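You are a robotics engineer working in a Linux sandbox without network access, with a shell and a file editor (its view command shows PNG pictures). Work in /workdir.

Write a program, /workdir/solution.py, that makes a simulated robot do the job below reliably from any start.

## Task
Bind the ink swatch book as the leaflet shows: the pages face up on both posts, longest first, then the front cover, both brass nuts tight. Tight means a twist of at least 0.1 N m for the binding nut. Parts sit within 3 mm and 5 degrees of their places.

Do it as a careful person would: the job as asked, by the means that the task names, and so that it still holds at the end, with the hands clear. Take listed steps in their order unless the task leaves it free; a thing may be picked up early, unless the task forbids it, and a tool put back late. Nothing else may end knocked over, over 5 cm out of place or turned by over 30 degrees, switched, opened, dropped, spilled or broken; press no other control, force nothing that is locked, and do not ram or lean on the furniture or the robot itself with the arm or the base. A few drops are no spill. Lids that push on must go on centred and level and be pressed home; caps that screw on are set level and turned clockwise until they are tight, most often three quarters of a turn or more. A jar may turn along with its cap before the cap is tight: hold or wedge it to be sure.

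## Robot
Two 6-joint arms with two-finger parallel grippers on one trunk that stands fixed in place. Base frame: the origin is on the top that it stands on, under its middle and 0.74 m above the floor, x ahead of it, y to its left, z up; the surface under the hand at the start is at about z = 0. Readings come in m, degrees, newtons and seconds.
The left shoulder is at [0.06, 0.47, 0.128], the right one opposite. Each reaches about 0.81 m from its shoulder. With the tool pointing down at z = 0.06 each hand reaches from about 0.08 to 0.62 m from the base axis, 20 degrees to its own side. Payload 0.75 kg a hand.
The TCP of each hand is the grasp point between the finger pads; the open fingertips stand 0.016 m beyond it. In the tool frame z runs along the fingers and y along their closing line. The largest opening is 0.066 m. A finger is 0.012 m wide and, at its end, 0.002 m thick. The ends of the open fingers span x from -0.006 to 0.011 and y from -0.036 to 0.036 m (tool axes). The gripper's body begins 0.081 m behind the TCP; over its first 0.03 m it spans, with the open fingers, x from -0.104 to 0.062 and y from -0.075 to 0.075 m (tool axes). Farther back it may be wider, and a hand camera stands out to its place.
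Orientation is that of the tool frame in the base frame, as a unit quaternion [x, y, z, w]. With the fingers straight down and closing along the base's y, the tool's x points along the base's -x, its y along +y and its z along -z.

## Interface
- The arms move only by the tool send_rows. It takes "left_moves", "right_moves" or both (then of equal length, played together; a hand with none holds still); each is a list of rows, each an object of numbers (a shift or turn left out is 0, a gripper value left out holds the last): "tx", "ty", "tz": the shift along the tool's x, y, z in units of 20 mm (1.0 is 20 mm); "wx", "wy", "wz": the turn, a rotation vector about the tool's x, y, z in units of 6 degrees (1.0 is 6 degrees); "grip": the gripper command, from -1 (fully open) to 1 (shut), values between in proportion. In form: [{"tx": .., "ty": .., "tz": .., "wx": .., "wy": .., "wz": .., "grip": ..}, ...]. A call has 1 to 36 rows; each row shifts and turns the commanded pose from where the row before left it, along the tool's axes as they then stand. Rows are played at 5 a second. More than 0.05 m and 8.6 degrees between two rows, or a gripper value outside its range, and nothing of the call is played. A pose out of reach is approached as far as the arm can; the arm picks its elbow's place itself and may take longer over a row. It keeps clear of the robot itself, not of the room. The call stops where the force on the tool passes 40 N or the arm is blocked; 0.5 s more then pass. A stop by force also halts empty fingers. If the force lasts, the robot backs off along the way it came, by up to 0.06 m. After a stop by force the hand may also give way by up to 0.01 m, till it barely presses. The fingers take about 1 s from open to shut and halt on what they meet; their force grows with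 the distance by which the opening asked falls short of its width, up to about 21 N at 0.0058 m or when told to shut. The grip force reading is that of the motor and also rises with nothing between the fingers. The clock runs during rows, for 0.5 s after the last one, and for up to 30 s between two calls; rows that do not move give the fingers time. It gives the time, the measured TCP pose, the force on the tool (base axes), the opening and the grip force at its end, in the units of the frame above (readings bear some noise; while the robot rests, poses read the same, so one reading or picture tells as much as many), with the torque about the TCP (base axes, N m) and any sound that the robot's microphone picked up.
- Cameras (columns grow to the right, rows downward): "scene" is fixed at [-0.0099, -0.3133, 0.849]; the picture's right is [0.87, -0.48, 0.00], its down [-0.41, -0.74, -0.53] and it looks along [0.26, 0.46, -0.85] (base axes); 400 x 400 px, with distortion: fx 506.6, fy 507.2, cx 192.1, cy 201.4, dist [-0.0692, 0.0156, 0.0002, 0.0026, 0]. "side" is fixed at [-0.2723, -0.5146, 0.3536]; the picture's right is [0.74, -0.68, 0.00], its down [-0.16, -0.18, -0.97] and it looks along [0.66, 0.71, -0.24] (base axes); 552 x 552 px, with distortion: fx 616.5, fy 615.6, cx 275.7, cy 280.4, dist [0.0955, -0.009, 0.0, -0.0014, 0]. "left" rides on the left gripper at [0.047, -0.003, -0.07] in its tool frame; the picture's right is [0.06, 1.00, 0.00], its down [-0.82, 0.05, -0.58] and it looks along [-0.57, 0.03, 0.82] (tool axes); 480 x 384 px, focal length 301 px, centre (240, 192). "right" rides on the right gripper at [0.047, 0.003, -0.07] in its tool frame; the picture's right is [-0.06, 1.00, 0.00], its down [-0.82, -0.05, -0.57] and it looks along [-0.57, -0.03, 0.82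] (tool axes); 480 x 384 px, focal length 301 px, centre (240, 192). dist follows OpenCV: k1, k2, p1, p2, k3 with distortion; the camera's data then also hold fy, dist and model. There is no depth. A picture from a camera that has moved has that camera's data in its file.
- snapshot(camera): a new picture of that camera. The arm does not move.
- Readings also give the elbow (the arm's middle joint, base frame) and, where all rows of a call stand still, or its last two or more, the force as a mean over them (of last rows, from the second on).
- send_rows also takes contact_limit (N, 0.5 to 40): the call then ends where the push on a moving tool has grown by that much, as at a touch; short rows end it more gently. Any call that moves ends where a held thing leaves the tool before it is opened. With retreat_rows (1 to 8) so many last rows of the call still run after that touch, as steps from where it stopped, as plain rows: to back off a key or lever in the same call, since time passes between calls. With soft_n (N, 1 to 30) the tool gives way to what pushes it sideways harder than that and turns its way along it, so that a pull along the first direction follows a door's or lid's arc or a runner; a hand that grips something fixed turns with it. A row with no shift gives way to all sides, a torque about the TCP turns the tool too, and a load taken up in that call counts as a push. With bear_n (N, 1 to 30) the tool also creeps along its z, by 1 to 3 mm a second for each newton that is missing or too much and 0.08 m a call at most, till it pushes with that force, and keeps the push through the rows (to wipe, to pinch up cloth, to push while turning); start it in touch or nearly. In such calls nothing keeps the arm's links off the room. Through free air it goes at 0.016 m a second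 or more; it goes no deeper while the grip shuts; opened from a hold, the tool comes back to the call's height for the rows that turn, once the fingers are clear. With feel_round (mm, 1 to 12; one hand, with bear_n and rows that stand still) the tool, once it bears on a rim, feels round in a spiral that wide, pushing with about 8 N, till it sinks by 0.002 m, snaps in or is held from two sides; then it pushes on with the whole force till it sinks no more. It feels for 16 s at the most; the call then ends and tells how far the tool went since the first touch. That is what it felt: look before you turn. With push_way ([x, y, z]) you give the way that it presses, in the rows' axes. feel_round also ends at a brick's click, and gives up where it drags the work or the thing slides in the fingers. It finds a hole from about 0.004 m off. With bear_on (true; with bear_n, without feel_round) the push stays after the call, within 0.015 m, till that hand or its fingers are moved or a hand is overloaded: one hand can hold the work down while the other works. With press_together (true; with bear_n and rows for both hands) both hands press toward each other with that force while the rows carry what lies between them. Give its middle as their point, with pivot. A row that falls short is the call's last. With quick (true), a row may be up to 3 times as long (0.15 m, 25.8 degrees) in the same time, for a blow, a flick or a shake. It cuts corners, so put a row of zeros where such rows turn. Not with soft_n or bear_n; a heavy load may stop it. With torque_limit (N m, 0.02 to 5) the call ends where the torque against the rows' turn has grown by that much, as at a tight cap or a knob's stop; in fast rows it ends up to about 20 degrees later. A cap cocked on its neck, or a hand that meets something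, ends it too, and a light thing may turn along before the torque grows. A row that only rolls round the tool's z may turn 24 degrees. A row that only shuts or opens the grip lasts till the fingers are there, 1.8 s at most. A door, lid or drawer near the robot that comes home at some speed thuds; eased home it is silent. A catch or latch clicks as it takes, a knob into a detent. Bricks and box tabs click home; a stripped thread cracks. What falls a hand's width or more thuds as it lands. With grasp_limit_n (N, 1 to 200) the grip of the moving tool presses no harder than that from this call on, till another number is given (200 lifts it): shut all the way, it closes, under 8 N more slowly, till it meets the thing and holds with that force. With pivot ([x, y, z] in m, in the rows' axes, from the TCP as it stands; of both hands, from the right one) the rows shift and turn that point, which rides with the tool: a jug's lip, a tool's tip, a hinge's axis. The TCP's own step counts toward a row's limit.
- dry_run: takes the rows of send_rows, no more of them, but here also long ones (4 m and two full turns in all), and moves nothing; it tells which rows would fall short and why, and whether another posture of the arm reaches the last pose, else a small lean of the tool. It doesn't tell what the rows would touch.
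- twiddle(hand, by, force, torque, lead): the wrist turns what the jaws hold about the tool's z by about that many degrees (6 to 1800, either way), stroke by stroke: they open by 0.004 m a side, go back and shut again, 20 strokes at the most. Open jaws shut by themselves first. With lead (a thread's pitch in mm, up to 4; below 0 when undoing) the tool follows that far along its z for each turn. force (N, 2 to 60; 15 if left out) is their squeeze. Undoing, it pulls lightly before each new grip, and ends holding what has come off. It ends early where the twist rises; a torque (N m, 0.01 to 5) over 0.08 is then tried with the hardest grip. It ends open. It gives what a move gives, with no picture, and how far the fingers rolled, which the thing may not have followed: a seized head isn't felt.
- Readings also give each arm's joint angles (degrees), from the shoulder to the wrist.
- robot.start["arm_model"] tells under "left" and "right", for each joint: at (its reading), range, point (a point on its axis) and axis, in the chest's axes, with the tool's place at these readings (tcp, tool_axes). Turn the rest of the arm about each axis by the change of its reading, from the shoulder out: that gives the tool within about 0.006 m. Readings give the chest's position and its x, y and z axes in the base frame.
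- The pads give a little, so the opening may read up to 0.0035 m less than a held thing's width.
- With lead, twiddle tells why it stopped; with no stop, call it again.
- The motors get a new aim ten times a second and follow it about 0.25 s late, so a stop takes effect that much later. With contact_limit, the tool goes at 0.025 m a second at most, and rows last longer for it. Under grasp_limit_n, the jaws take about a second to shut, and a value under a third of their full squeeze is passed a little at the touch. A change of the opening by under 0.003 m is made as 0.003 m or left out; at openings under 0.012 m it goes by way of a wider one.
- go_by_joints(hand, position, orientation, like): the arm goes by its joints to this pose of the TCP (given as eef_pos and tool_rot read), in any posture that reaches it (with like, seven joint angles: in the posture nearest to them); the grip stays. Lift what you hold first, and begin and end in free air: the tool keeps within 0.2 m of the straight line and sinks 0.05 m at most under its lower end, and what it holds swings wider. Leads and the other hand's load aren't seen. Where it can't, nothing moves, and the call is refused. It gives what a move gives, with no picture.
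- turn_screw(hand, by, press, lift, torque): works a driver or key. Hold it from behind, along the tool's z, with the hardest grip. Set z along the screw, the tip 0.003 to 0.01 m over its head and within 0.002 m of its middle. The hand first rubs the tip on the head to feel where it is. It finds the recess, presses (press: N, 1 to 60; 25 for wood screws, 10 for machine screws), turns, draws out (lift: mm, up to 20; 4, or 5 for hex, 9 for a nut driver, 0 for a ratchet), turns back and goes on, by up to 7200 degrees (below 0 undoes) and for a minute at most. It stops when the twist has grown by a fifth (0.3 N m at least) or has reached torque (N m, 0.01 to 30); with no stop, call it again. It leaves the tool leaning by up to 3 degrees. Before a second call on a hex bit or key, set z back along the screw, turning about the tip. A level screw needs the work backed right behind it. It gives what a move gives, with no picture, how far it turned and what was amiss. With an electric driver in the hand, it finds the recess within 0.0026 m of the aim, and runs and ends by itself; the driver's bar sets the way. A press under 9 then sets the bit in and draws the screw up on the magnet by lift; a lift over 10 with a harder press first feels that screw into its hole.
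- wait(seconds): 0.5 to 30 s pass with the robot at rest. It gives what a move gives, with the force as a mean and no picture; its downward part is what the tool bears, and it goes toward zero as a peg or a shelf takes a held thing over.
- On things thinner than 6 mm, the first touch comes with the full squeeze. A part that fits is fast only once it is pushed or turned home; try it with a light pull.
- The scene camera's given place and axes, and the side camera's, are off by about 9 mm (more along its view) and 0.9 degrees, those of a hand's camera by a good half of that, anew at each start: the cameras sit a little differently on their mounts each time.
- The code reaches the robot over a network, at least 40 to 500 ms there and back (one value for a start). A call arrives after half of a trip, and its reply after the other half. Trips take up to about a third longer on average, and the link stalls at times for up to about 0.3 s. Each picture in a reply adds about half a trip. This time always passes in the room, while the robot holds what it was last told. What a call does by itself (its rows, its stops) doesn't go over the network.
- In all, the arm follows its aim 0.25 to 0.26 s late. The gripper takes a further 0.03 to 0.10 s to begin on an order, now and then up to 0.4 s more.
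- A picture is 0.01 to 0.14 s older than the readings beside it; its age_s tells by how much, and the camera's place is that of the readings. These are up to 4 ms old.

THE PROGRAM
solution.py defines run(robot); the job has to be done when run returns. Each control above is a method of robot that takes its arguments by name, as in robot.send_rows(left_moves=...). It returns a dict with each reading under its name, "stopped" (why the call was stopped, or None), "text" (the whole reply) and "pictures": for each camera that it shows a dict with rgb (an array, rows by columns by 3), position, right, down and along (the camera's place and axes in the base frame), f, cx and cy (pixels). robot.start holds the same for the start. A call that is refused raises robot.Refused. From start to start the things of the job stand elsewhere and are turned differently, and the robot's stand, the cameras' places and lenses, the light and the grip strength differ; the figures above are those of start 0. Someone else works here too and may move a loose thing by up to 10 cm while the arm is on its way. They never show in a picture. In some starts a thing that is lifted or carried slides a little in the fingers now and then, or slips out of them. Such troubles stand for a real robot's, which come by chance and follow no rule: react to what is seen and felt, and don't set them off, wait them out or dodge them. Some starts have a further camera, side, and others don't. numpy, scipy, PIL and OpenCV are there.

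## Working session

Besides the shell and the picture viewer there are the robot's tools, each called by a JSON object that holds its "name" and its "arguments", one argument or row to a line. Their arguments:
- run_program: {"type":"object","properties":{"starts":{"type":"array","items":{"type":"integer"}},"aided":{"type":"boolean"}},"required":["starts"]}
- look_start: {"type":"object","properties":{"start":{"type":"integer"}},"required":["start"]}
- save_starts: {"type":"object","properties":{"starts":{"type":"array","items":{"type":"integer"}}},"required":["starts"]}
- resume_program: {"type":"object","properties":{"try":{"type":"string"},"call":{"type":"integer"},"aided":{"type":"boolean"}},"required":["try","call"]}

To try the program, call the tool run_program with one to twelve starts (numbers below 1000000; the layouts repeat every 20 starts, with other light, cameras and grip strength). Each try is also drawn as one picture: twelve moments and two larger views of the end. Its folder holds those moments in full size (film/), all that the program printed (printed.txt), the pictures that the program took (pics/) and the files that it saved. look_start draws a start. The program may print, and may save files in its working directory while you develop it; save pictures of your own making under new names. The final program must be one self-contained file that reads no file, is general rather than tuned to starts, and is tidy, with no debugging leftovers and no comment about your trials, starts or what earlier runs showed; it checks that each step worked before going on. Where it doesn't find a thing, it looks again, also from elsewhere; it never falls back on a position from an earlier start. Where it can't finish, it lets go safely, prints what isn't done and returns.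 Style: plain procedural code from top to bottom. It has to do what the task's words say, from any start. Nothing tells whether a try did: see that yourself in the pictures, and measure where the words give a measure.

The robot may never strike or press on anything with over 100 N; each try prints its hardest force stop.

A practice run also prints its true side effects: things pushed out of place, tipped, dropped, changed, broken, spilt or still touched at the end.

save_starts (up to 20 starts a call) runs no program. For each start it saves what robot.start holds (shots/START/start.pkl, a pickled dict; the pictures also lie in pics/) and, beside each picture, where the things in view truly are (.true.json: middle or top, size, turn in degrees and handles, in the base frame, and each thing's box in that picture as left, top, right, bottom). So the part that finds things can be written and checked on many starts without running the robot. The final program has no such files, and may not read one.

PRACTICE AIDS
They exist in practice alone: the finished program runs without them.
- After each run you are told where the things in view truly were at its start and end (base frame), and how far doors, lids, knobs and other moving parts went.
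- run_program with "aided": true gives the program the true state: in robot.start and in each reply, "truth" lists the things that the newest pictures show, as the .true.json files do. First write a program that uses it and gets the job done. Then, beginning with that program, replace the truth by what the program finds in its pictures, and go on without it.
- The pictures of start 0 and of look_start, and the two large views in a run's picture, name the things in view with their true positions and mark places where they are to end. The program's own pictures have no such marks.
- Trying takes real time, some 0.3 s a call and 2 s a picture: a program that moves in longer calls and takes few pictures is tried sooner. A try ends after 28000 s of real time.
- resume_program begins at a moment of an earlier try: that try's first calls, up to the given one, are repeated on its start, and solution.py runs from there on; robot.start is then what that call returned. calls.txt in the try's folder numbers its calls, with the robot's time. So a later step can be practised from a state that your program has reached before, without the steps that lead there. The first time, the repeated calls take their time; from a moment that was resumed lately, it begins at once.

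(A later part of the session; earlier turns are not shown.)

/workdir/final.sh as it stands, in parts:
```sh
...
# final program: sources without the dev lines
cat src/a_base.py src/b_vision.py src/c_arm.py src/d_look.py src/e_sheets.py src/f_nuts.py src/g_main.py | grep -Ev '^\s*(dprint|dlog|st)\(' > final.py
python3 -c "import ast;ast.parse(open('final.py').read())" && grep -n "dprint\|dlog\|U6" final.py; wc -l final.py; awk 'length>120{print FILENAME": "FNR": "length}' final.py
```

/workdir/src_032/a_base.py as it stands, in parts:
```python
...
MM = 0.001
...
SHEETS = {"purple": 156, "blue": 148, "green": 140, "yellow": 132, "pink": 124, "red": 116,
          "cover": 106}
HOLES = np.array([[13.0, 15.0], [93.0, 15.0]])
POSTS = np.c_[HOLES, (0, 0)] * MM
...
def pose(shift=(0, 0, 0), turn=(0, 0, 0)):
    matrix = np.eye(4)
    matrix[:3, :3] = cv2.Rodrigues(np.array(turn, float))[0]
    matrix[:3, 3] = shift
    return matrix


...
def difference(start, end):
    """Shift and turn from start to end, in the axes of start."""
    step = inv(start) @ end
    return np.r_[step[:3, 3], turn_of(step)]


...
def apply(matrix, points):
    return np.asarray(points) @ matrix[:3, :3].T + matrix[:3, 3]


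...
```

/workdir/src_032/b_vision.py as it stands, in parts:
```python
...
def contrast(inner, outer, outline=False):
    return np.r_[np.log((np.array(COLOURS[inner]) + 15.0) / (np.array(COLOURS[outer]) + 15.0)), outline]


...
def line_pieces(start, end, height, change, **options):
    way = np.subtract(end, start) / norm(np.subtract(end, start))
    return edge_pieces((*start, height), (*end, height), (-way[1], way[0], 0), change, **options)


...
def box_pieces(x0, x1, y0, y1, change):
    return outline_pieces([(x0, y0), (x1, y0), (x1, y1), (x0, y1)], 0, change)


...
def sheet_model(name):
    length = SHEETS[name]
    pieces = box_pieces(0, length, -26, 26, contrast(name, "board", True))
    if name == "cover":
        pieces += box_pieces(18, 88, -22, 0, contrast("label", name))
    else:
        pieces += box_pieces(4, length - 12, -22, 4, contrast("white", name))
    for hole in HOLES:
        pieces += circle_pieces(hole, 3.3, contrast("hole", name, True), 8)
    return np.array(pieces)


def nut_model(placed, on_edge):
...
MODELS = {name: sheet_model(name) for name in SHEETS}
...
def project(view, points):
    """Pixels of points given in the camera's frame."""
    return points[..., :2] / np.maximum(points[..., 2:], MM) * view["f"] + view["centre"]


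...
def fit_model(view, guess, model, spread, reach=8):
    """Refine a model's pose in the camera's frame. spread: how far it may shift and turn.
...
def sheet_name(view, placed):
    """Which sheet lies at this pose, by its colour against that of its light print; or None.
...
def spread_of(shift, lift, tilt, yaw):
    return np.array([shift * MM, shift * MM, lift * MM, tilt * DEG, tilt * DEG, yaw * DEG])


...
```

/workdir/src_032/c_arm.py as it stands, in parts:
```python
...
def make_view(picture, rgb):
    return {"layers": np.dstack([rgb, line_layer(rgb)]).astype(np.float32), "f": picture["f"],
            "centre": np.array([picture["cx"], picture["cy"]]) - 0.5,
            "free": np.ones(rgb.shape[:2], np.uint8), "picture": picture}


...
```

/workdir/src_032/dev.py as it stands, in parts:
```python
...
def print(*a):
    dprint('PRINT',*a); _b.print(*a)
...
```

View /workdir/runs/032_start122/film.png

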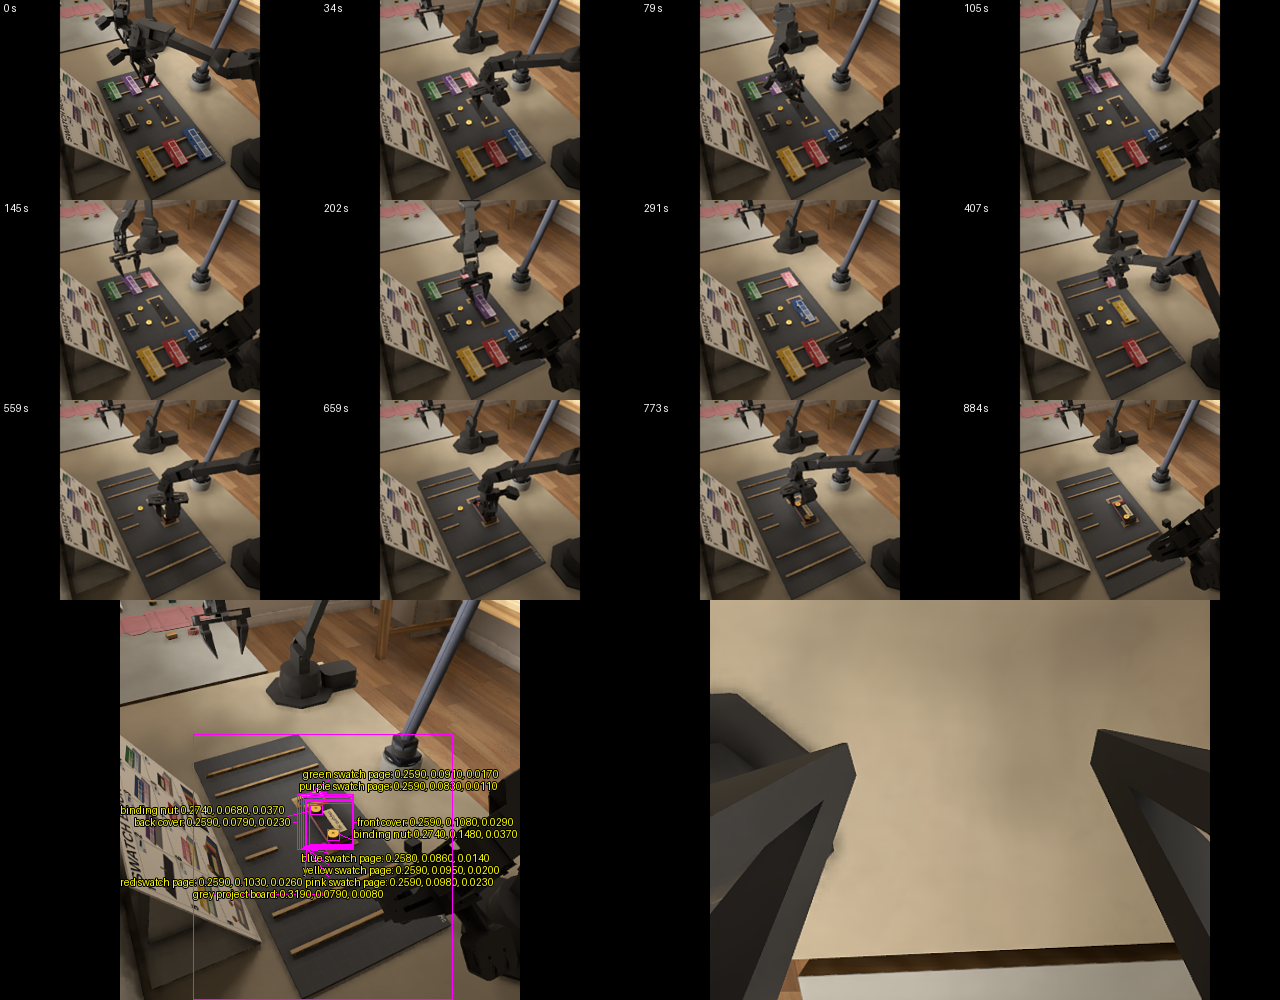

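```bash
cd /workdir && awk -F'[][]' '$2>=22 && $2<=125' runs/032_start122/dev.txt | cut -c1-170 | head -150; cat film.py
```

```text
[22]    score 0.79
[22]     see purple 105 0.99 29 30 [-0.7  -1.56  4.96 -0.85  0.57  1.96]
[22]     see purple 105 0.99 29 30 [-0.7  -1.56  4.96 -0.85  0.57  1.96]
[22] FOUND purple [218.59  57.57  13.96] 1.956074795349348 1.0204854091012947
[22]    score 0.73
[22]     see blue 92 0.9 22 30 [ 0.05 -1.28  9.6   0.53  4.93  1.78]
[22]     see blue 93 0.91 23 30 [ 0.05 -1.28  9.63  0.54  4.94  1.78]
[22]    score 0.55
[22]     see blue 80 0.78 12 30 [-4.66 -1.19  4.66 -0.82  0.15  1.98]
[22]     see blue 80 0.78 12 30 [-4.66 -1.19  4.66 -0.82  0.15  1.98]
[22]     see blue 80 0.78 12 30 [-4.66 -1.2   4.66 -0.78  0.15  1.98]
[22]     see blue 92 0.9 20 30 [-12.19  -1.41   4.66  -2.47   0.12   1.97]
[22]    score 0.51
[22]     see blue 65 0.86 9 18 [-0.33 -2.85  5.34  0.06  0.47  1.25]
[22]     see blue 66 0.88 12 18 [-5.5  -2.2   3.45  2.69  2.05  1.67]
[22]    score 0.49
[22]     see blue 68 0.67 4 30 [ 1.99 -1.91  5.02 -2.93  0.17  1.97]
[22]     see blue 80 0.78 12 30 [12.29 -1.56  4.3  -3.33 -0.7   1.97]
[22]     see blue 69 0.68 4 30 [ 2.65 -1.91  5.09 -1.78  0.33  1.96]
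[22]     see blue 80 0.78 12 30 [12.29 -1.6   4.05 -2.42 -0.86  1.99]
[22]     see blue 68 0.67 4 30 [ 1.96 -1.88  5.22 -4.09  0.14  1.97]
[22]     see blue 80 0.78 12 30 [12.29 -1.55  4.43 -3.65 -0.63  1.97]
[22]    score 0.66
[22]     see green 71 0.99 18 18 [-1.78 -4.68  5.34  0.25  0.63  1.29]
[22]     see green 71 0.99 18 18 [-1.78 -4.69  5.35  0.25  0.64  1.29]
[22] FOUND green [226.47 156.18  14.34] 1.2900057397789677 0.6810865295595481
[22]    score 0.54
[22]     see yellow 85 0.9 21 30 [ 0.95 -3.07  4.94 -3.25  0.35  1.97]
[22]     see yellow 85 0.9 21 30 [ 0.95 -3.06  4.98 -3.38  0.35  1.97]
[22]    score 0.49
[22]     see yellow 58 0.85 9 18 [-1.21 -4.64  5.73  0.1   0.84  1.35]
[22]     see yellow 60 0.87 11 17 [ 3.02 -5.74  9.13 -3.19 -1.1   0.67]
[22]    score 0.46
[22]     see yellow 64 0.84 15 24 [ 0.62  0.5   5.53 -0.72  1.16  1.65]
[22]     see yellow 57 0.75 14 24 [ 0.11  1.37  7.86 -4.44  7.72 -0.5 ]
[22]    score 0.45
[22]     see yellow 59 0.86 10 17 [-3.39 -4.38  5.26  0.11  0.47  1.25]
[22]     see yellow 59 0.86 10 17 [-3.41 -4.39  5.3   0.09  0.47  1.25]
[22]    score 0.74
[22]     see pink 81 0.9 21 30 [-0.41 -2.88  5.07 -3.65  0.34  1.97]
[22]     see pink 81 0.9 21 30 [-0.41 -2.87  5.11 -3.81  0.35  1.97]
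[22]    score 0.66
[22]     see pink 71 0.99 24 24 [-0.61 -1.13  5.83 -0.71  1.21  1.64]
[22]     see pink 71 0.99 24 24 [-0.61 -1.11  5.87 -0.7   1.23  1.64]
[22] FOUND pink [234.51 -34.43  14.83] -2.3654476298816607 1.4048762315081034
[22]    score 0.35
[22]     see red 77 0.9 21 30 [ 0.27 -0.72  4.83 -3.47  0.12  1.99]
[22]     see red 77 0.9 21 30 [ 0.27 -0.72  4.87 -3.63  0.13  1.99]
[22]    score 0.34
[22]     see red 35 0.49 11 24 [ 4.73  0.54  3.22 -2.43 -0.32  1.09]
[22]     see red 31 0.44 9 24 [ 7.67  0.91  4.68  2.28 -8.14  3.61]
[22]     see red 33 0.45 8 25 [ 3.03  0.27  0.25 11.49  7.48 -2.17]
[22]     see red 30 0.42 8 25 [ 3.77 -0.74 -2.76 12.14  1.09  0.58]
[22]     see red 33 0.46 9 24 [ 2.43 -0.94 -1.81 -6.95  1.19  0.78]
[22]     see red 29 0.4 7 24 [  2.83  -3.76 -11.53 -17.97  -2.63   1.36]
[22]    score 0.33
[22]     see red 35 0.41 9 30 [ 2.59 -2.01  3.27 -3.12 -3.47  1.75]
[22]     see red 39 0.45 13 30 [ 7.52 -1.59 -2.58 -3.72 -9.81  1.24]
[22]     see red 34 0.4 8 30 [ 2.65 -1.97  1.88  2.19 -4.33  1.89]
[22]     see red 37 0.43 10 30 [ 2.98 -0.66 -6.32 25.41 -0.7   2.14]
[22]     see red 22 0.26 9 30 [ -1.18   0.43  -0.75 -21.57   0.66  -0.51]
[22]     see red 39 0.45 10 30 [  2.25  -1.54   8.49 -29.89  -0.72   1.83]
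[22]    score 0.33
[22]     see red 31 0.44 10 26 [-1.09  0.11  0.96 -4.04 -0.09  1.  ]
[22]     see red 32 0.45 10 26 [-0.89 -1.39 -4.04 -7.92 -0.56  1.2 ]
[22]     see red 33 0.47 11 26 [-0.99 -0.8  -3.35 12.59 -0.2   1.22]
[22]     see red 33 0.47 12 26 [-1.02 -0.14 -1.13 13.11  0.3   1.  ]
[22]     see red 34 0.48 12 26 [-0.92 -1.28 -3.81 -8.8   0.7   0.88]
[22]     see red 29 0.41 8 24 [-9.63  0.6   2.46 -7.59  5.82 -0.41]
[22] ===== purple right 0 26
[25] right jig 62 1.0 142 0.92 [-0.16 -3.    8.07  0.89  1.15 -2.79]
[27] right jig 32 1.0 101 0.86 [-0.01  6.12 -1.64  0.62 -0.24 -0.49]
[29] right jig 28 1.0 91 0.71 [-0.57  1.6   0.77 -0.   -0.06  0.12]
[31] right jig 36 0.97 125 0.65 [ 2.31 -1.62 -0.53 -0.35 -0.22 -0.08]
[33] right jig 41 1.0 83 0.97 [-0.11 -0.96  0.03 -0.2  -0.02 -0.02]
[35] right jig 31 1.0 80 0.57 [ 0.01  0.18 -0.15  0.08 -0.04 -0.01]
[37] right jig 31 1.0 81 0.93 [-0.55 -0.41 -0.31  0.03  0.22  0.06]
[37] fingers 1.0 [-0.15 -0.63  0.94] [-0.06  0.18 -0.02]
[37] ERR [-0.   -0.43  0.31  0.33 -0.19 -2.87] [ 0.01 -0.    0.04 -0.12 -0.07 -0.01] [-0.04 -0.13 -0.36 -0.16]
[40]    score 0.65
[40]     see purple 73 0.97 14 15 [-0.54 -0.24 -1.57  0.4  -0.5   0.14]
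[40]     see purple 73 0.97 14 15 [-0.54 -0.24 -1.57  0.4  -0.5   0.14]
[42]     see purple 69 0.99 14 15 [ 0.12  0.32  0.11  0.34  0.07 -0.03]
[42]     see purple 69 0.99 14 15 [ 0.12  0.32  0.11  0.34  0.07 -0.03]
[45]     see purple 61 0.92 12 15 [ 0.1   0.12  0.07  0.01  0.07 -0.09]
[45]     see purple 61 0.92 12 15 [ 0.1   0.12  0.07  0.01  0.07 -0.09]
[46]   grasp miss [ 0.41  0.25 -0.01]
[47]   gap 0.0516
[49]     see purple 46 0.9 5 9 [-0.22 -0.53 -0.46 -0.05 -0.24  0.03]
[49]     see purple 46 0.9 5 9 [-0.22 -0.53 -0.47 -0.05 -0.24  0.03]
[49]    score 0.36
[49]     see purple 42 0.81 1 9 [-1.61  0.35 -0.51 -0.16 -0.3   0.03]
[49]     see purple 42 0.81 1 9 [-1.61  0.35 -0.51 -0.16 -0.3   0.03]
[49]     see purple 29 0.51 1 9 [-0.54  0.52 -0.84 18.84 -0.31  0.09]
[49]     see purple 35 0.6 2 9 [-1.27  0.68 -5.59 13.01 -0.4   0.08]
[49]     see purple 42 0.81 1 9 [-1.61  0.36 -0.51 -0.22 -0.3   0.03]
[49]     see purple 42 0.81 1 9 [-1.61  0.35 -0.51 -0.16 -0.3   0.03]
[49]    score 0.34
[49]     see purple 37 0.71 2 15 [ 0.12  0.34 -0.62 -0.13 -0.32  0.03]
[49]     see purple 42 0.79 6 15 [-1.64  0.33 -0.69 -0.07 -0.35  0.03]
[49]     see purple 30 0.53 1 15 [ 1.01  0.66 -5.56 13.11 -0.34  0.07]
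[49]     see purple 31 0.54 2 15 [ 0.28  0.67 -5.57 13.05 -0.33  0.07]
[49]     see purple 42 0.79 6 15 [-1.64  0.33 -0.68 -0.11 -0.35  0.03]
[49]     see purple 42 0.79 6 15 [-1.64  0.33 -0.69 -0.07 -0.35  0.03]
[49]    score 0.33
[49]     see purple 43 0.86 1 6 [ 0.86  0.37 -0.46 -0.12 -0.31  0.02]
[49]     see purple 43 0.86 1 6 [ 0.86  0.37 -0.47 -0.12 -0.31  0.02]
[49]     see purple 27 0.49 1 6 [ 0.02  0.54 -1.28 18.26 -0.31  0.08]
[49]     see purple 35 0.61 1 6 [ 1.5   0.69 -5.34 13.08 -0.3   0.07]
[49]     see purple 42 0.86 1 6 [-0.71  0.36 -0.45 -0.18 -0.29  0.03]
[49]     see purple 42 0.86 1 6 [-0.71  0.36 -0.45 -0.16 -0.3   0.03]
[49]    score 0.33
[49]     see purple 41 0.84 0 6 [-0.    0.36 -0.41 -0.16 -0.3   0.03]
[49]     see purple 41 0.84 0 6 [-0.    0.36 -0.41 -0.16 -0.29  0.03]
[49]     see purple 26 0.47 0 6 [-0.01  0.55 -1.2  18.31 -0.31  0.08]
[49]     see purple 33 0.58 0 6 [-0.01  0.69 -5.34 13.03 -0.3   0.06]
[49]     see purple 41 0.84 0 6 [ 0.06  0.36 -0.4  -0.18 -0.29  0.03]
[49]     see purple 41 0.84 0 6 [-0.01  0.36 -0.41 -0.16 -0.29  0.03]
[49]   PUT BACK
[55]    score 0.81
[55]     see purple 102 0.96 26 30 [ 0.4   1.95  2.49 -0.81 -0.91 -1.65]
[55]     see purple 102 0.96 26 30 [ 0.39  1.95  2.48 -0.81 -0.93 -1.65]
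[55] FOUND purple [219.64  56.03  11.49] 2.3563344540089664 1.2184418410948952
[55] ===== purple right 0 24
[58]    score 0.64
[58]     see purple 73 0.97 13 15 [-0.13  0.69  0.84  0.28  0.98  0.04]
[58]     see purple 73 0.97 13 15 [-0.13  0.69  0.84  0.28  0.98  0.04]
[60]     see purple 68 1.0 15 15 [ 0.35 -0.15 -0.08  0.39 -0.01  0.07]
[60]     see purple 68 1.0 15 15 [ 0.35 -0.15 -0.08  0.39 -0.01  0.07]
[63]     see purple 61 0.92 12 15 [-0.14  0.15 -0.24  0.05 -0.06 -0.05]
[63]     see purple 61 0.92 12 15 [-0.14  0.15 -0.24  0.05 -0.06 -0.05]
[64]   grasp miss [-0.6  -0.84 -0.43]
[65]   gap 0.0516
[67]     see purple 46 0.96 7 9 [-0.02 -0.61  0.57  0.14  0.27 -0.41]
[67]     see purple 46 0.96 7 9 [-0.02 -0.61  0.57  0.14  0.27 -0.41]
[67]     grid 2 0.14 [ 1.25  0.04  0.43 -0.01 -0.    0.03]
[70]     see purple 44 0.92 6 9 [-0.16 -0.02 -0.29 -0.12 -0.18  0.02]
[70]     see purple 44 0.92 6 9 [-0.16 -0.02 -0.29 -0.12 -0.18  0.02]
[70]    score 0.37
[70]     see purple 44 0.92 6 9 [-3.44  0.85 -0.29 -0.12 -0.18  0.02]
[70]     see purple 44 0.92 6 9 [-3.44  0.85 -0.29 -0.12 -0.18  0.02]
[70]     see purple 33 0.59 1 9 [ 2.76  1.17 -5.13 12.78 -0.16  0.04]
[70]     see purple 33 0.59 1 9 [ 2.76  1.17 -5.13 12.78 -0.15  0.04]
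[70]     see purple 27 0.51 2 10 [ -1.23   1.03  -0.86 -10.69   0.75   0.11]
[70]     see purple 44 0.92 6 9 [-3.44  0.85 -0.29 -0.12 -0.18  0.02]
[70]    score 0.34
[70]     see purple 40 0.8 0 6 [-0.    0.84 -0.17 -0.16 -0.12  0.02]
[70]     see purple 40 0.8 0 6 [-0.    0.84 -0.17 -0.16 -0.12  0.02]
[70]     see purple 35 0.59 0 9 [-0.    1.17 -5.08 12.79 -0.13  0.03]
[70]     see purple 35 0.59 0 9 [-0.    1.17 -5.08 12.79 -0.13  0.03]
# usage: film.py run first last [cols scale]  -> snapshots with fits
exec(open('t2.py').read())
import sys
r,a,b=sys.argv[1],int(sys.argv[2]),int(sys.argv[3]); cols=int(sys.argv[4]) if len(sys.argv)>4 else 4; sc=float(sys.argv[5]) if len(sys.argv)>5 else 1
L=pickle.load(open(f'runs/{r}/log.pkl','rb')); k=0; out=[]
for e in L:
    if e['kind']=='call':
        k+=1
        if e['name']=='snapshot' and a<=k<=b:
            p=list(e['r']['pictures'].values())[0]; out.append([k,make_view(p,p['rgb'].astype(np.float32)),{}])
    if e['kind']=='fit' and out and out[-1][0]==k and e['model']!='board':
        if e['model']!='nut': out[-1][2].setdefault(e['model'],(e['T'],MODELS[e['model']]))
        elif e.get('share',1)>out[-1][2].get('s',0): out[-1][2].update(s=e.get('share',1),nut=(e['T'],nut_model(e['T'],e.get('on_edge',False))))
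sheet([draw(v,[x for q,x in it.items() if q!='s'] if len(sys.argv)<7 else []) for k,v,it in out],cols,'v/a.png',sc,[k for k,_,_ in out])
```

```bash
cd /workdir && python3 film.py 032_start122 45 49 2 1.5; grep -n "def draw" -A16 t2.py
```

```text
19:def draw(view,items,s=1):
20-    im=np.ascontiguousarray(view['layers'][...,:3].astype(np.uint8)); im=cv2.resize(im,None,fx=s,fy=s,interpolation=cv2.INTER_CUBIC)
21-    for placed,model in items:
22-        seen,mid,ac,off,m=edge_profiles(view,placed,model,3)
23-        for k in range(len(seen)):
24-            ok=m[k].max()>.2 and abs(off[m[k].argmax()])<=.8
25-            d=ac[k][::-1]*[-1,1]*2
26-            cv2.line(im,tuple(np.int32((mid[k]-d+.5)*s)),tuple(np.int32((mid[k]+d+.5)*s)),(0,255,0) if ok else (255,0,0))
27-    return im
28-def fits(run):
29-    L=pickle.load(open(f'runs/{run}/log.pkl','rb')); k=0; gap={'left':.066,'right':.066}; st=L[0]['r']; v=None
30-    s0=pickle.load(open('shots/0/start.pkl','rb')); seat={h:inv(read_pose(q,h))@camera_of(q['pictures'][h]) for h in gap for q in [st if h in st['pictures'] else s0]}
31-    for e in L:
32-        if e['kind']=='call':
33-            k+=1
34-            if e['name']=='snapshot':
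35-                h=e['args']['camera']; rr=e['r']
```

View /workdir/v/a.png

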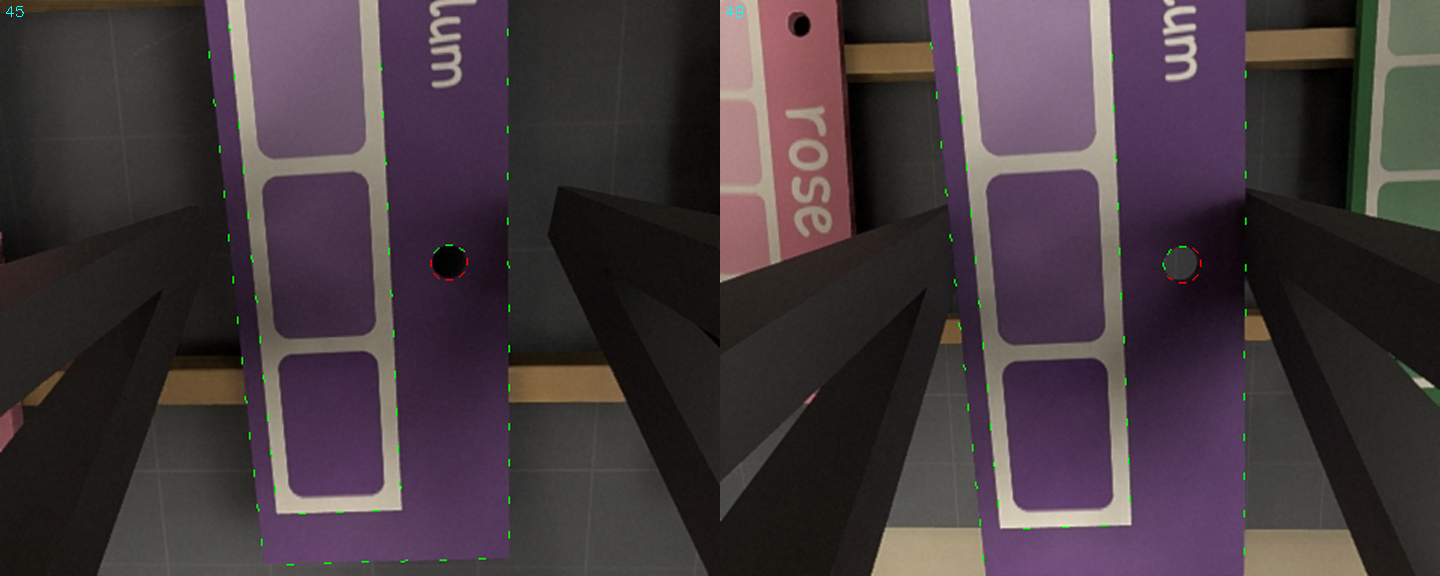

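```bash
cd /workdir && cat > cw.py <<'E'
import glob,re,collections,sys
cnt=collections.Counter(); low=[]
for r in sorted(glob.glob('runs/029_start*')+glob.glob('runs/032_start*')):
    hold=False; done=set()
    for l in open(r+'/dev.txt'):
        m=re.match(r'\[(\d+)\] +(.*)',l)
        if not m: continue
        k,t=m.groups()
        if t.startswith('gap'): hold=True
        elif t.startswith(('=====','seated','PUT')): hold=False
        elif hold and t.startswith('see') and 'nut' not in t and k not in done:
            done.add(k); w=t.split(); n,sh,c,lc=int(w[2]),float(w[3]),int(w[4]),int(w[5])
            cnt[(w[1],min(c,12))]+=1
            if c<8 or c<0.55*lc or sh<.65: low.append((r[5:],k,w[1],n,sh,c,lc))
for nm in 'purple blue green yellow pink red cover'.split(): print(nm,[(c,cnt[nm,c]) for c in range(13) if cnt[nm,c]])
for x in low: print(x)
E
python3 cw.py
```

```text
purple [(5, 1), (6, 2), (7, 2), (8, 1), (9, 4), (10, 11), (11, 22), (12, 367)]
blue [(7, 2), (8, 2), (9, 7), (10, 9), (11, 31), (12, 352)]
green [(7, 2), (8, 1), (9, 6), (10, 7), (11, 20), (12, 317)]
yellow [(6, 1), (12, 336)]
pink [(6, 1), (12, 290)]
red [(9, 1), (10, 3), (11, 8), (12, 286)]
cover [(4, 1), (6, 1), (7, 3), (8, 1), (9, 11), (10, 21), (11, 23), (12, 266)]
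('029_start102', '326', 'cover', 27, 0.59, 4, 14)
('029_start103', '142', 'green', 46, 0.72, 11, 21)
('029_start105', '118', 'blue', 57, 0.83, 11, 21)
('029_start106', '137', 'blue', 57, 0.83, 7, 15)
('029_start106', '141', 'blue', 32, 0.31, 7, 30)
('029_start107', '157', 'green', 44, 0.8, 8, 15)
('029_start107', '318', 'cover', 37, 0.69, 9, 19)
('029_start108', '56', 'purple', 54, 0.87, 8, 15)
('029_start108', '324', 'cover', 32, 0.76, 7, 14)
('029_start111', '270', 'red', 37, 0.64, 11, 18)
('032_start112', '140', 'blue', 51, 0.85, 8, 15)
('032_start115', '334', 'cover', 18, 0.37, 10, 16)
('032_start117', '81', 'purple', 53, 0.83, 11, 21)
('032_start117', '270', 'pink', 38, 0.61, 6, 21)
('032_start118', '117', 'blue', 49, 0.86, 8, 15)
('032_start118', '334', 'cover', 34, 0.72, 7, 14)
('032_start118', '336', 'cover', 33, 0.7, 6, 14)
('032_start118', '338', 'cover', 37, 0.69, 8, 15)
('032_start119', '165', 'green', 44, 0.81, 7, 15)
('032_start120', '71', 'purple', 42, 0.6, 7, 21)
('032_start121', '311', 'cover', 39, 0.83, 7, 14)
('032_start122', '49', 'purple', 46, 0.9, 5, 9)
('032_start122', '67', 'purple', 46, 0.96, 7, 9)
('032_start122', '70', 'purple', 44, 0.92, 6, 9)
('032_start122', '89', 'purple', 47, 0.92, 6, 9)
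('032_start122', '251', 'green', 42, 0.81, 7, 15)
('032_start122', '300', 'yellow', 44, 0.7, 6, 21)
```

```bash
cd /workdir && cat > rect.py <<'E'
exec(open('t2.py').read())
import sys
out=[]
for r in sys.argv[1:]:
    L=pickle.load(open(f'runs/{r}/log.pkl','rb')); best={}
    for e in L:
        if e['kind']=='call' and e['name']=='snapshot': p=list(e['r']['pictures'].values())[0]; v=None
        if e['kind']=='fit' and e['model'] in SHEETS:
            n=e['model']; T=e['T']
            c=np.array([(x,y,0) for x in(0,SHEETS[n]) for y in(-26,26)])*MM
            q=apply(T,c); px=q[:,:2]/q[:,2:]*p['f']+(240,192)
            if px.min()>0 and px[:,0].max()<480 and px[:,1].max()<384:
                d=q[:,2].mean()
                if d<best.get(n,(9,))[0]:
                    if v is None: v=make_view(p,p['rgb'].astype(np.float32))
                    pl,_,m=fit_model(v,T,MODELS[n],spread_of(1,1,1,1),4)
                    if m.mean()>.9 and sheet_name(v,pl)==n: best[n]=(d,v,pl)
    col=[]
    for n in SHEETS:
        im=np.zeros((60*2+50,170*4,3),np.uint8)
        if n in best:
            d,v,T=best[n]
            xs,ys=np.meshgrid(np.arange(680)/4-5,(170-np.arange(170))/4-30)
            px=project(v,apply(T,np.stack([xs,ys,0*xs],-1)*MM)).astype(np.float32)
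            im=cv2.remap(v['layers'][...,:3],px,None,cv2.INTER_CUBIC).clip(0,255).astype(np.uint8)
            g=im.astype(float).mean(2); row=g[(ys[:,0]>-14)&(ys[:,0]<-4)].mean(0); s=gaussian_filter1d(np.log(row+15),2,order=1)
            pk=[i for i in range(1,679) if abs(s[i])>abs(s[i-1]) and abs(s[i])>=abs(s[i+1]) and abs(s[i])>.006]
            print(n,SHEETS[n],round(d*1000),[(round(float(xs[0,i]),1),round(float(s[i])*100,1)) for i in pk])
        col.append(im)
    out.append(np.vstack(col))
from PIL import Image
Image.fromarray(np.hstack(out)).save('v/a.png')
E
python3 rect.py 032_start122 032_start113
```

```text
purple 156 258 [(-3.0, -0.7), (0.0, 3.4), (2.0, -1.4), (4.0, 12.6), (7.8, -3.1), (39.0, 2.7), (41.8, -4.6), (73.0, 4.7), (76.0, -6.7), (106.8, 7.2), (110.0, -9.3), (112.2, 0.8), (138.0, -0.6), (140.2, 10.2), (144.2, -12.0), (146.2, 1.2), (156.0, -4.9), (158.0, 0.6)]
red 116 268 [(-4.5, -1.1), (-1.8, -3.5), (0.0, 20.7), (2.0, -3.0), (3.8, 16.6), (6.5, -5.1), (28.5, 4.7), (30.8, -7.5), (32.5, 0.8), (51.0, -0.7), (52.8, 8.0), (55.0, -10.5), (56.8, 1.4), (75.2, -1.1), (77.0, 11.5), (79.2, -13.3), (81.0, 1.6), (99.5, -1.5), (101.2, 14.3), (104.0, -16.5), (105.8, 2.3), (116.0, -5.2), (119.8, 0.7), (140.0, 1.2), (141.2, -1.1), (161.2, -31.2)]
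cover 106 139 [(-3.8, -5.1), (-1.0, -2.5), (0.2, 10.6), (16.5, -1.7), (17.8, 24.7), (23.5, -8.2), (24.8, 8.3), (26.8, -6.8), (28.0, 5.5), (29.8, -3.9), (31.0, 5.2), (32.2, -11.6), (33.5, 9.8), (35.0, -2.6), (36.5, 4.4), (41.2, -3.1), (42.5, 1.2), (43.8, -1.1), (44.8, 2.0), (45.8, -4.4), (47.0, 4.8), (48.0, -0.9), (49.0, 1.2), (50.2, -4.4), (51.2, 4.5), (52.2, -4.0), (53.5, 3.2), (55.2, -4.4), (56.5, 5.1), (58.8, -10.1), (60.0, 10.2), (62.0, -3.0), (63.2, 2.9), (66.0, 1.1), (67.2, -11.9), (68.5, 10.6), (70.5, -3.6), (71.8, 3.8), (72.8, -4.0), (74.0, 2.5), (76.5, 3.1), (78.5, -3.0), (79.8, 1.0), (81.0, -0.9), (82.2, 2.9), (88.0, -23.9), (89.5, 1.1), (105.8, 2.4), (109.8, -29.4)]
purple 156 265 [(-4.5, -0.9), (-1.8, -1.4), (-0.2, 9.2), (2.0, -1.8), (4.0, 14.8), (5.8, -0.9), (7.8, -2.9), (38.0, 2.7), (41.5, -4.9), (72.2, 4.2), (75.5, -6.1), (106.2, 6.8), (109.8, -8.5), (111.8, 0.8), (138.0, -0.9), (140.2, 9.2), (144.2, -12.8), (146.0, 1.4), (155.8, -2.5)]
red 116 265 [(-4.5, -2.3), (-2.0, -3.4), (0.0, 17.5), (1.8, -2.5), (3.8, 15.0), (6.5, -4.0), (28.5, 4.0), (30.8, -6.6), (32.8, 0.6), (52.8, 6.7), (55.2, -9.0), (57.0, 0.7), (75.2, -0.8), (77.0, 10.4), (79.2, -11.8), (81.2, 1.0), (99.2, -1.1), (101.2, 12.2), (104.2, -14.3), (106.0, 1.4), (116.0, -4.6), (121.5, 0.9), (139.8, 0.6), (141.0, -0.7), (162.2, -30.6)]
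```

View /workdir/v/a.png

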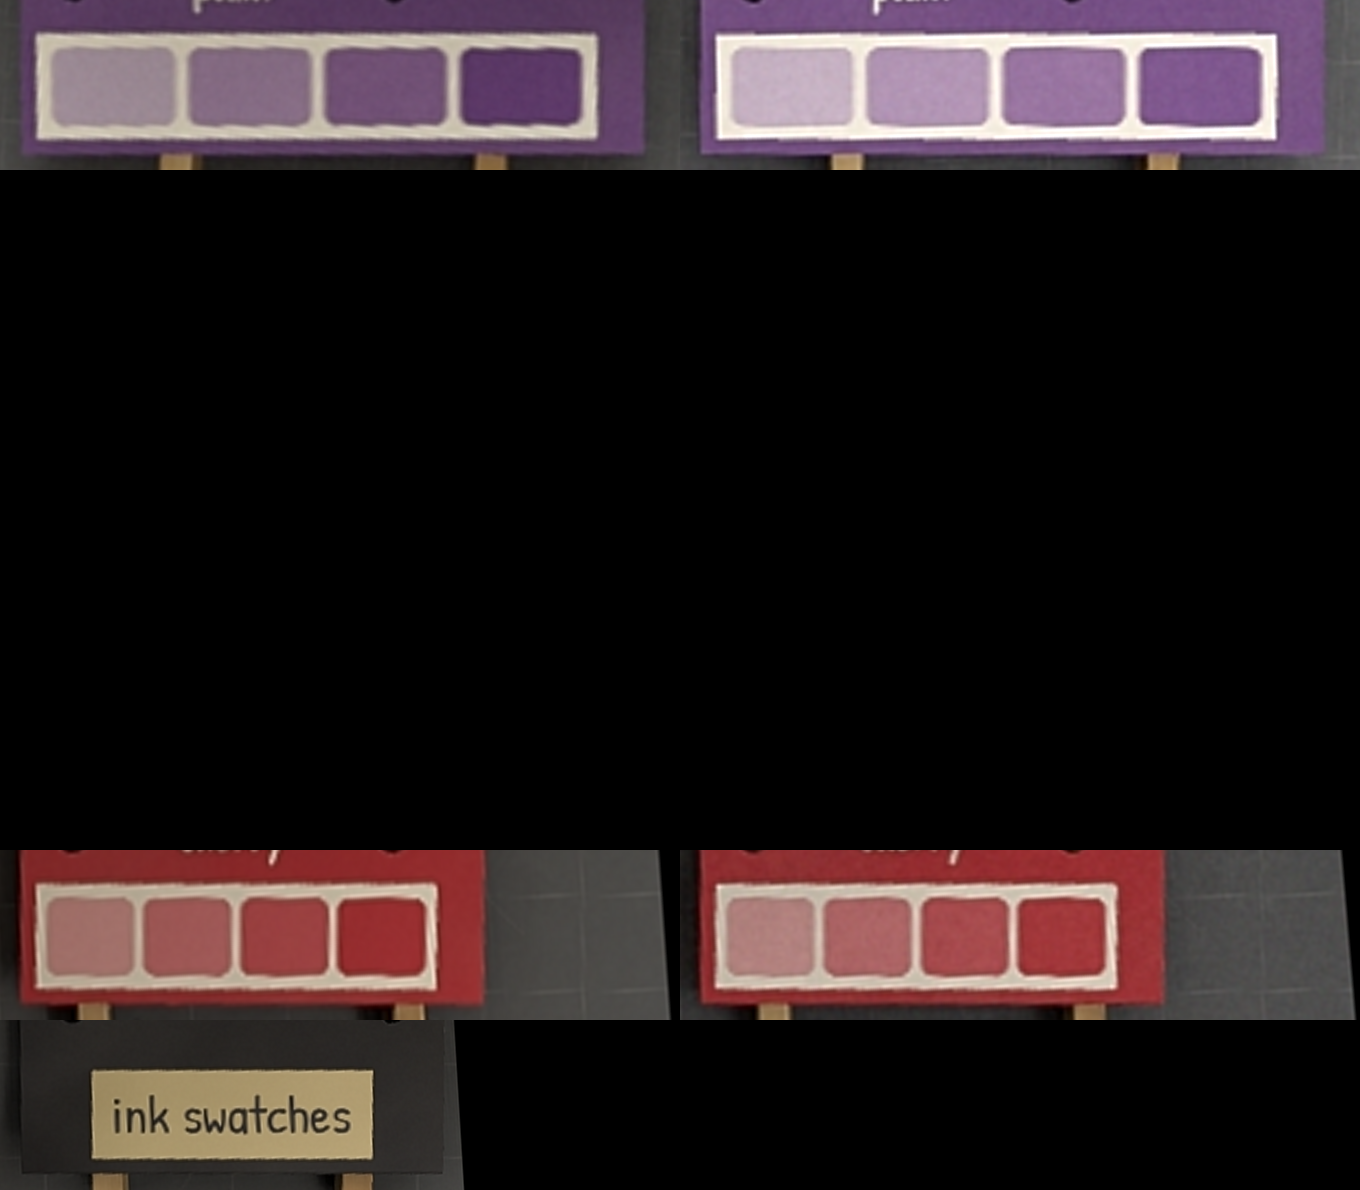

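```bash
cd /workdir && sed -n 1,18p t2.py && sed -n 35,50p t2.py && nproc
```

```text
exec(''.join(l for n in ['a_base','b_vision','c_arm','d_look','e_sheets','f_nuts'] for l in open(f'src/{n}.py') if not l.strip().startswith("dlog('view'")))
from dv import *
import time,glob
np.set_printoptions(precision=2,suppress=True,linewidth=190)
U6=np.repeat([MM,DEG],3)
import os
def dprint(*a):
    if os.environ.get('V'): print(*a)
def dlog(*a,**k): pass
NOM={'purple':(297,60,2),'blue':(-133,-38,-3),'green':(297,158,1),'yellow':(-133,158,3),'pink':(297,-38,-2),'red':(-133,60,-1),'cover':(82,160,0)}
def nominal(n):
    u,v,y=NOM[n]; return yawed((u*MM,v*MM,12*MM),y*DEG)@pose((-SHEETS[n]/2*MM,0,0))
def lookouts(pat='runs/013_start*'):
    for r in sorted(glob.glob(pat)):
        for e in pickle.load(open(r+'/log.pkl','rb')):
            if e['kind']=='lookout':
                p=e['view']['picture']; v=make_view(p,p['rgb'].astype(np.float32)); v['free']=e['view']['free']
                yield r,e,v
                h=e['args']['camera']; rr=e['r']
                class R:
                    def snapshot(s,camera): return rr
                v=take_view(dict(robot=R(),hand=h,gap=gap[h],errors=np.zeros(22),seat=seat[h])); done=set()
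            else:
                for hh in gap: gap[hh]=e['r'][hh+'_finger_gap']
        if e['kind']=='fit' and e['model'] not in done:
            done.add(e['model']); yield k,v,e['model'],e['T'],gap[h]
def views(run):
    L=pickle.load(open(f'runs/{run}/log.pkl','rb')); k=0; out={}
    import os
    C=pickle.load(open(f'runs/{run}/cams.pkl','rb')) if os.path.exists(f'runs/{run}/cams.pkl') else {}
    for e in L:
        if e['kind']=='call':
            k+=1; last=e
        if e['kind']=='view': C[k]=e
2
```

```bash
cd /workdir && sed -n 50,62p t2.py; python3 - <<'E'
import re
p='src/b_vision.py'
s=open('src/a_base.py').read()
old='''    if name == "cover":
        pieces += box_pieces(18, 88, -22, 0, contrast("label", name))
    else:
        pieces += box_pieces(4, length - 12, -22, 4, contrast("white", name))
'''
new='''    if name == "cover":
        pieces += box_pieces(18, 88, -22, 0, contrast("label", name))
    else:
        pieces += box_pieces(4, length - 12, -22, 4, contrast("white", name))
        for start, depth in SWATCHES:
            left, right = 4 + (length - 16) * np.array([start, start + SWATCH_WIDTH])
            pieces += line_pieces((left, -1), (left, -17), 0, depth * contrast(name, "white"))
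            pieces += line_pieces((right, -17), (right, -1), 0, depth * contrast(name, "white"))
'''
for f in ('src/a_base.py','src/b_vision.py'):
    s=open(f).read()
    if old in s: open(f,'w').write(s.replace(old,new)); print('ok',f)
s=open('src/a_base.py').read()
s=s.replace('''HOLES = np.array''','''SWATCHES = [(0.027, 0.3), (0.2695, 0.5), (0.512, 0.75), (0.7545, 1.0)]  # where on a page's print, how deep a tint
SWATCH_WIDTH = 0.2185
HOLES = np.array''',1)
open('src/a_base.py','w').write(s)
E
cat > cw2.py <<'E'
exec(open('t2.py').read())
import sys,re
rng=np.random.default_rng(0)
rows=[]
for r in sorted(glob.glob(sys.argv[1])):
    ks={}; hold=False
    for l in open(r+'/dev.txt'):
        m=re.match(r'\[(\d+)\] +(.*)',l)
        if not m: continue
        k,t=m.groups()
        if t.startswith('gap'): hold=True
        elif t.startswith(('=====','seated','PUT')): hold=False
        elif hold and t.startswith('see') and 'nut' not in t: ks.setdefault(int(k),[]).append(int(t.split()[2]))
    L=pickle.load(open(r+'/log.pkl','rb')); k=0; per={}
    for e in L:
        if e['kind']=='call':
            k+=1
            if e['name']=='snapshot': p=list(e['r']['pictures'].values())[0]
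        if e['kind']=='view' and k in ks: per[k]=[p,e['free'],[]]
        if e['kind']=='fit' and k in ks and e['model'] in SHEETS: per[k][2].append((e['model'],e['T']))
    for k,(p,free,fs) in per.items():
        n,T=fs[int(np.argmax(ks[k][:2]))]
        v=make_view(p,p['rgb'].astype(np.float32)); v['free']=free
        def go(g,reaches):
            for reach in reaches: g,pc,m=fit_model(v,g,MODELS[n],spread_of(3,3,3,3),reach)
            cw=abs(pc[:,6])>.5*MM; pr=cw&(pc[:,12]==0)
            return g,[m.sum()/len(MODELS[n]),m.mean(),m[cw].sum(),cw.sum(),m[pr].sum(),pr.sum()]
        G,a=go(T,(4,4)); rows.append((r[5:],k,n,0,difference(T,G)[0]/MM,*a))
        if k%3==0:
            g,a=go(T@pose((rng.choice([-1,1])*rng.uniform(3,38)*MM,0,0)),(11,6,4))
            rows.append((r[5:],k,n,1,difference(G,g)[0]/MM,*a))
pickle.dump(rows,open(sys.argv[2],'wb'))
E
(OMP_NUM_THREADS=1 python3 cw2.py 'runs/029_start*' v/cwa.pkl & OMP_NUM_THREADS=1 python3 cw2.py 'runs/032_start*' v/cwb.pkl; wait)
cat > cw3.py <<'E'
import pickle,numpy as np
R=pickle.load(open('v/cwa.pkl','rb'))+pickle.load(open('v/cwb.pkl','rb'))
for cover in (0,1):
    pos=[r for r in R if r[3]==0 and (r[2]=='cover')==cover]; neg=[r for r in R if r[3]==1 and abs(r[4])>1.5 and (r[2]=='cover')==cover]
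    P=np.array([r[4:] for r in pos],float); N=np.array([r[4:] for r in neg],float)
    print('cover' if cover else 'pages',len(P),len(N),'dx mean/sd',P[:,0].mean().round(3),P[:,0].std().round(3))
    for lab,A in(('pos',P),('neg',N)):
        q=[0,.2,1,5,50] if lab=='pos' else [50,95,99,99.8,100]
        for nm,x in (('tot',A[:,1]),('share',A[:,2]),('cw',A[:,3]),('cwsh',A[:,3]/np.maximum(A[:,4],1)),('pr',A[:,5]),('prsh',A[:,5]/np.maximum(A[:,6],1))):
            print('  ',lab,nm,np.percentile(x,q).round(2))
        ok=(A[:,1]>.35)&(A[:,2]>=.55)&(A[:,3]>=np.maximum(7,.5*A[:,4]))
        print('  ',lab,'accepted',ok.sum(),'of',len(A))
        S=pos if lab=='pos' else neg
        for r,o in list(zip(S,ok)):
            if o!=(lab=='pos') and lab=='pos': print('      ',r[:3],np.round(r[4:],2))
        if lab=='neg':
            for r in [r for r,o in zip(S,ok) if o][:8]: print('      ',r[:3],np.round(r[4:],2))
E
python3 cw3.py
```

```text
        if e['kind']=='view': C[k]=e
        if k in C and k not in out and (e['kind']=='view' or e['kind']=='call'):
            p=list(last['r']['pictures'].values())[0]; out[k]=(p,C[k])
    return out
def load_view(item):
    p,c=item; v=make_view(p,p['rgb'].astype(np.float32)); v['free']=c['free']; return v,{'camera':c['camera']}
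def camera_at(arm): return arm['camera']
ok src/b_vision.py
pages 2092 659 dx mean/sd 0.006 0.133
   pos tot [0.29 0.4  0.44 0.51 0.6 ]
   pos share [0.29 0.72 0.77 0.82 0.92]
   pos cw [ 7.   12.18 18.   21.   28.  ]
   pos cwsh [0.2  0.57 0.68 0.74 0.88]
   pos pr [ 0.    6.18  9.   11.   15.  ]
   pos prsh [0.   0.48 0.66 0.76 0.94]
   pos accepted 2088 of 2092
       ('029_start106', 137, 'blue') [-0.    0.48  0.69  7.   29.    0.   17.  ]
       ('029_start106', 141, 'blue') [ 0.1   0.29  0.29  9.   46.    2.   22.  ]
       ('032_start122', 249, 'green') [-0.    0.31  0.57 11.   25.    0.   13.  ]
       ('032_start122', 251, 'green') [ 0.    0.37  0.68  7.   25.    0.   13.  ]
   neg tot [0.35 0.5  0.54 0.56 0.57]
   neg share [0.58 0.74 0.82 0.88 0.89]
   neg cw [ 4.   15.   17.42 20.68 23.  ]
   neg cwsh [0.14 0.52 0.67 0.75 0.78]
   neg pr [ 0. 14. 15. 17. 18.]
   neg prsh [0.   0.77 0.82 0.88 0.89]
   neg accepted 36 of 659
       ('029_start100', 42, 'purple') [-34.09   0.48   0.82  15.    23.    11.    17.  ]
       ('029_start100', 48, 'purple') [-34.15   0.49   0.83  15.    23.    11.    17.  ]
       ('029_start101', 36, 'purple') [-34.     0.48   0.81  16.    23.    12.    17.  ]
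       ('029_start101', 42, 'purple') [-33.99   0.48   0.79  15.    23.    11.    17.  ]
       ('029_start101', 60, 'purple') [-34.     0.48   0.81  17.    23.    14.    17.  ]
       ('029_start103', 45, 'purple') [-34.06   0.5    0.79  12.    23.     8.    17.  ]
       ('029_start103', 57, 'purple') [33.9   0.35  0.75 13.   25.   10.   13.  ]
       ('029_start104', 78, 'purple') [33.96  0.52  0.77 11.   21.   10.   12.  ]
cover 327 106 dx mean/sd 0.0 0.003
   pos tot [0.43 0.44 0.46 0.47 0.57]
   pos share [0.65 0.67 0.69 0.74 0.85]
   pos cw [ 6.    6.65  7.26 10.   14.  ]
   pos cwsh [0.43 0.46 0.5  0.62 0.86]
   pos pr [0.   0.65 2.   2.   4.  ]
   pos prsh [0.   0.33 0.69 1.   1.  ]
   pos accepted 325 of 327
       ('029_start107', 318, 'cover') [-0.    0.5   0.69  9.   19.    4.    4.  ]
       ('032_start118', 336, 'cover') [-0.    0.45  0.7   6.   14.    2.    2.  ]
   neg tot [0.32 0.44 0.49 0.49 0.49]
   neg share [0.49 0.64 0.68 0.7  0.7 ]
   neg cw [3. 6. 7. 7. 7.]
   neg cwsh [0.14 0.29 0.37 0.37 0.38]
   neg pr [0. 2. 2. 2. 2.]
   neg prsh [0. 1. 1. 1. 1.]
   neg accepted 0 of 106
```

```bash
cd /workdir && awk -F'[][]' '$2>=238 && $2<=257' runs/032_start122/dev.txt | cut -c1-140 | uniq | head -50; python3 film.py 032_start122 245 257 4 .8
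```

```text
[239]     see green 48 0.94 13 15 [ 0.22 -0.03 -0.3   0.16 -0.2   0.02]
[239]     see green 45 0.88 10 15 [ 0.05 -0.04  0.31  0.05  0.26  0.04]
[239]     grid 12 0.92 [ 0.07  0.05 -0.36 -0.04  0.04  0.  ]
[239]   holes [ 0.72 -0.42 43.    0.72 -0.66 43.38] rel 19.5 [-0.3, 0.7, -2.1]
[241]     see green 48 0.94 13 15 [-0.1  -0.01  0.42 -0.04  0.32  0.01]
[241]     grid 15 0.94 [ 0.08  0.08  0.23  0.01 -0.    0.09]
[241]   holes [ 0.18  0.42 40.48  0.18  0.4  39.65] rel 19.5 [-0.1, 0.9, 1.5]
[243]     see green 49 0.96 13 15 [-0.05  0.05 -0.07 -0.09 -0.06 -0.03]
[243]     grid 0 0.0 [ 0.  0. -0.  0. -0. -0.]
[243]   holes [ 0.23  0.06 34.73  0.23  0.18 34.78] rel 19.5 [-1.7, -6.4, 0.7]
[245]     see green 45 0.88 10 15 [ 0.2  -0.04  0.05  0.09  0.08  0.03]
[245]     grid 0 0.0 [-0. -0.  0.  0.  0.  0.]
[245]   holes [ 0.19  1.29 30.32  0.19  1.18 30.26] rel 19.5 [-0.6, -1.0, 1.4]
[247]     see green 47 0.92 12 15 [-0.06 -0.01  0.53 -0.05  0.36  0.01]
[247]     grid 15 0.94 [-0.12 -0.31  0.02 -0.07  0.15  0.03]
[247]   holes [ 0.17  1.19 29.    0.16  0.76 27.91] rel 19.5 [0.5, -0.3, 2.6]
[249]     see green 35 0.69 11 15 [ 1.   -1.12  2.07  1.53  0.76  0.9 ]
[249]     see green 33 0.65 10 15 [ 1.83 -0.84  2.45  1.24  1.32  0.62]
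[249]     grid 9 0.9 [-0.01 -0.12 -0.11 -0.09 -0.03 -0.01]
[249]   holes [ 0.77 -0.09 27.06  0.75  0.99 25.62] rel 21.2 [-2.0, -6.4, 1.8]
[251]     see green 42 0.81 7 15 [ 0.99  1.2   3.25 -1.1   3.13 -0.98]
[251]     see green 33 0.62 9 15 [ 1.53 -0.17  0.11  0.92 -0.07  0.06]
[251]    score 0.44
[251]     see green 29 0.57 6 15 [ 1.38 -0.68  1.41  1.6   0.99 -0.32]
[251]     see green 49 0.96 13 15 [ 3.16  0.4   3.65 -1.34  3.33 -0.98]
[251]     grid 9 0.9 [ 0.24  0.11 -0.27 -0.09  0.07 -0.17]
[251]   holes [-0.57  0.01 25.08 -0.71 -0.57 20.34] rel 19.5 [-2.1, -7.2, 1.8]
[253]     see green 48 0.94 12 15 [-0.02 -0.01 -0.07 -0.04 -0.04  0.01]
[253]     grid 18 0.95 [-0.02 -0.14  0.23  0.05 -0.04  0.  ]
[253]   holes [-0.84 -0.17 22.18 -0.86 -0.63 20.44] rel 19.5 [-2.0, -6.8, 1.4]
[255]     see green 46 0.9 11 15 [ 0.05  0.01  0.05  0.02  0.04 -0.01]
[255]     grid 20 0.95 [ 0.03  0.06  0.14  0.1  -0.17  0.06]
[255]   holes [-0.94 -0.86 20.8  -0.95 -0.6  20.26] rel 19.4 [-1.9, -5.8, 0.8]
[257]     see green 58 0.95 13 15 [-0.82 -0.71  0.99 -0.25  0.14 -0.1 ]
```

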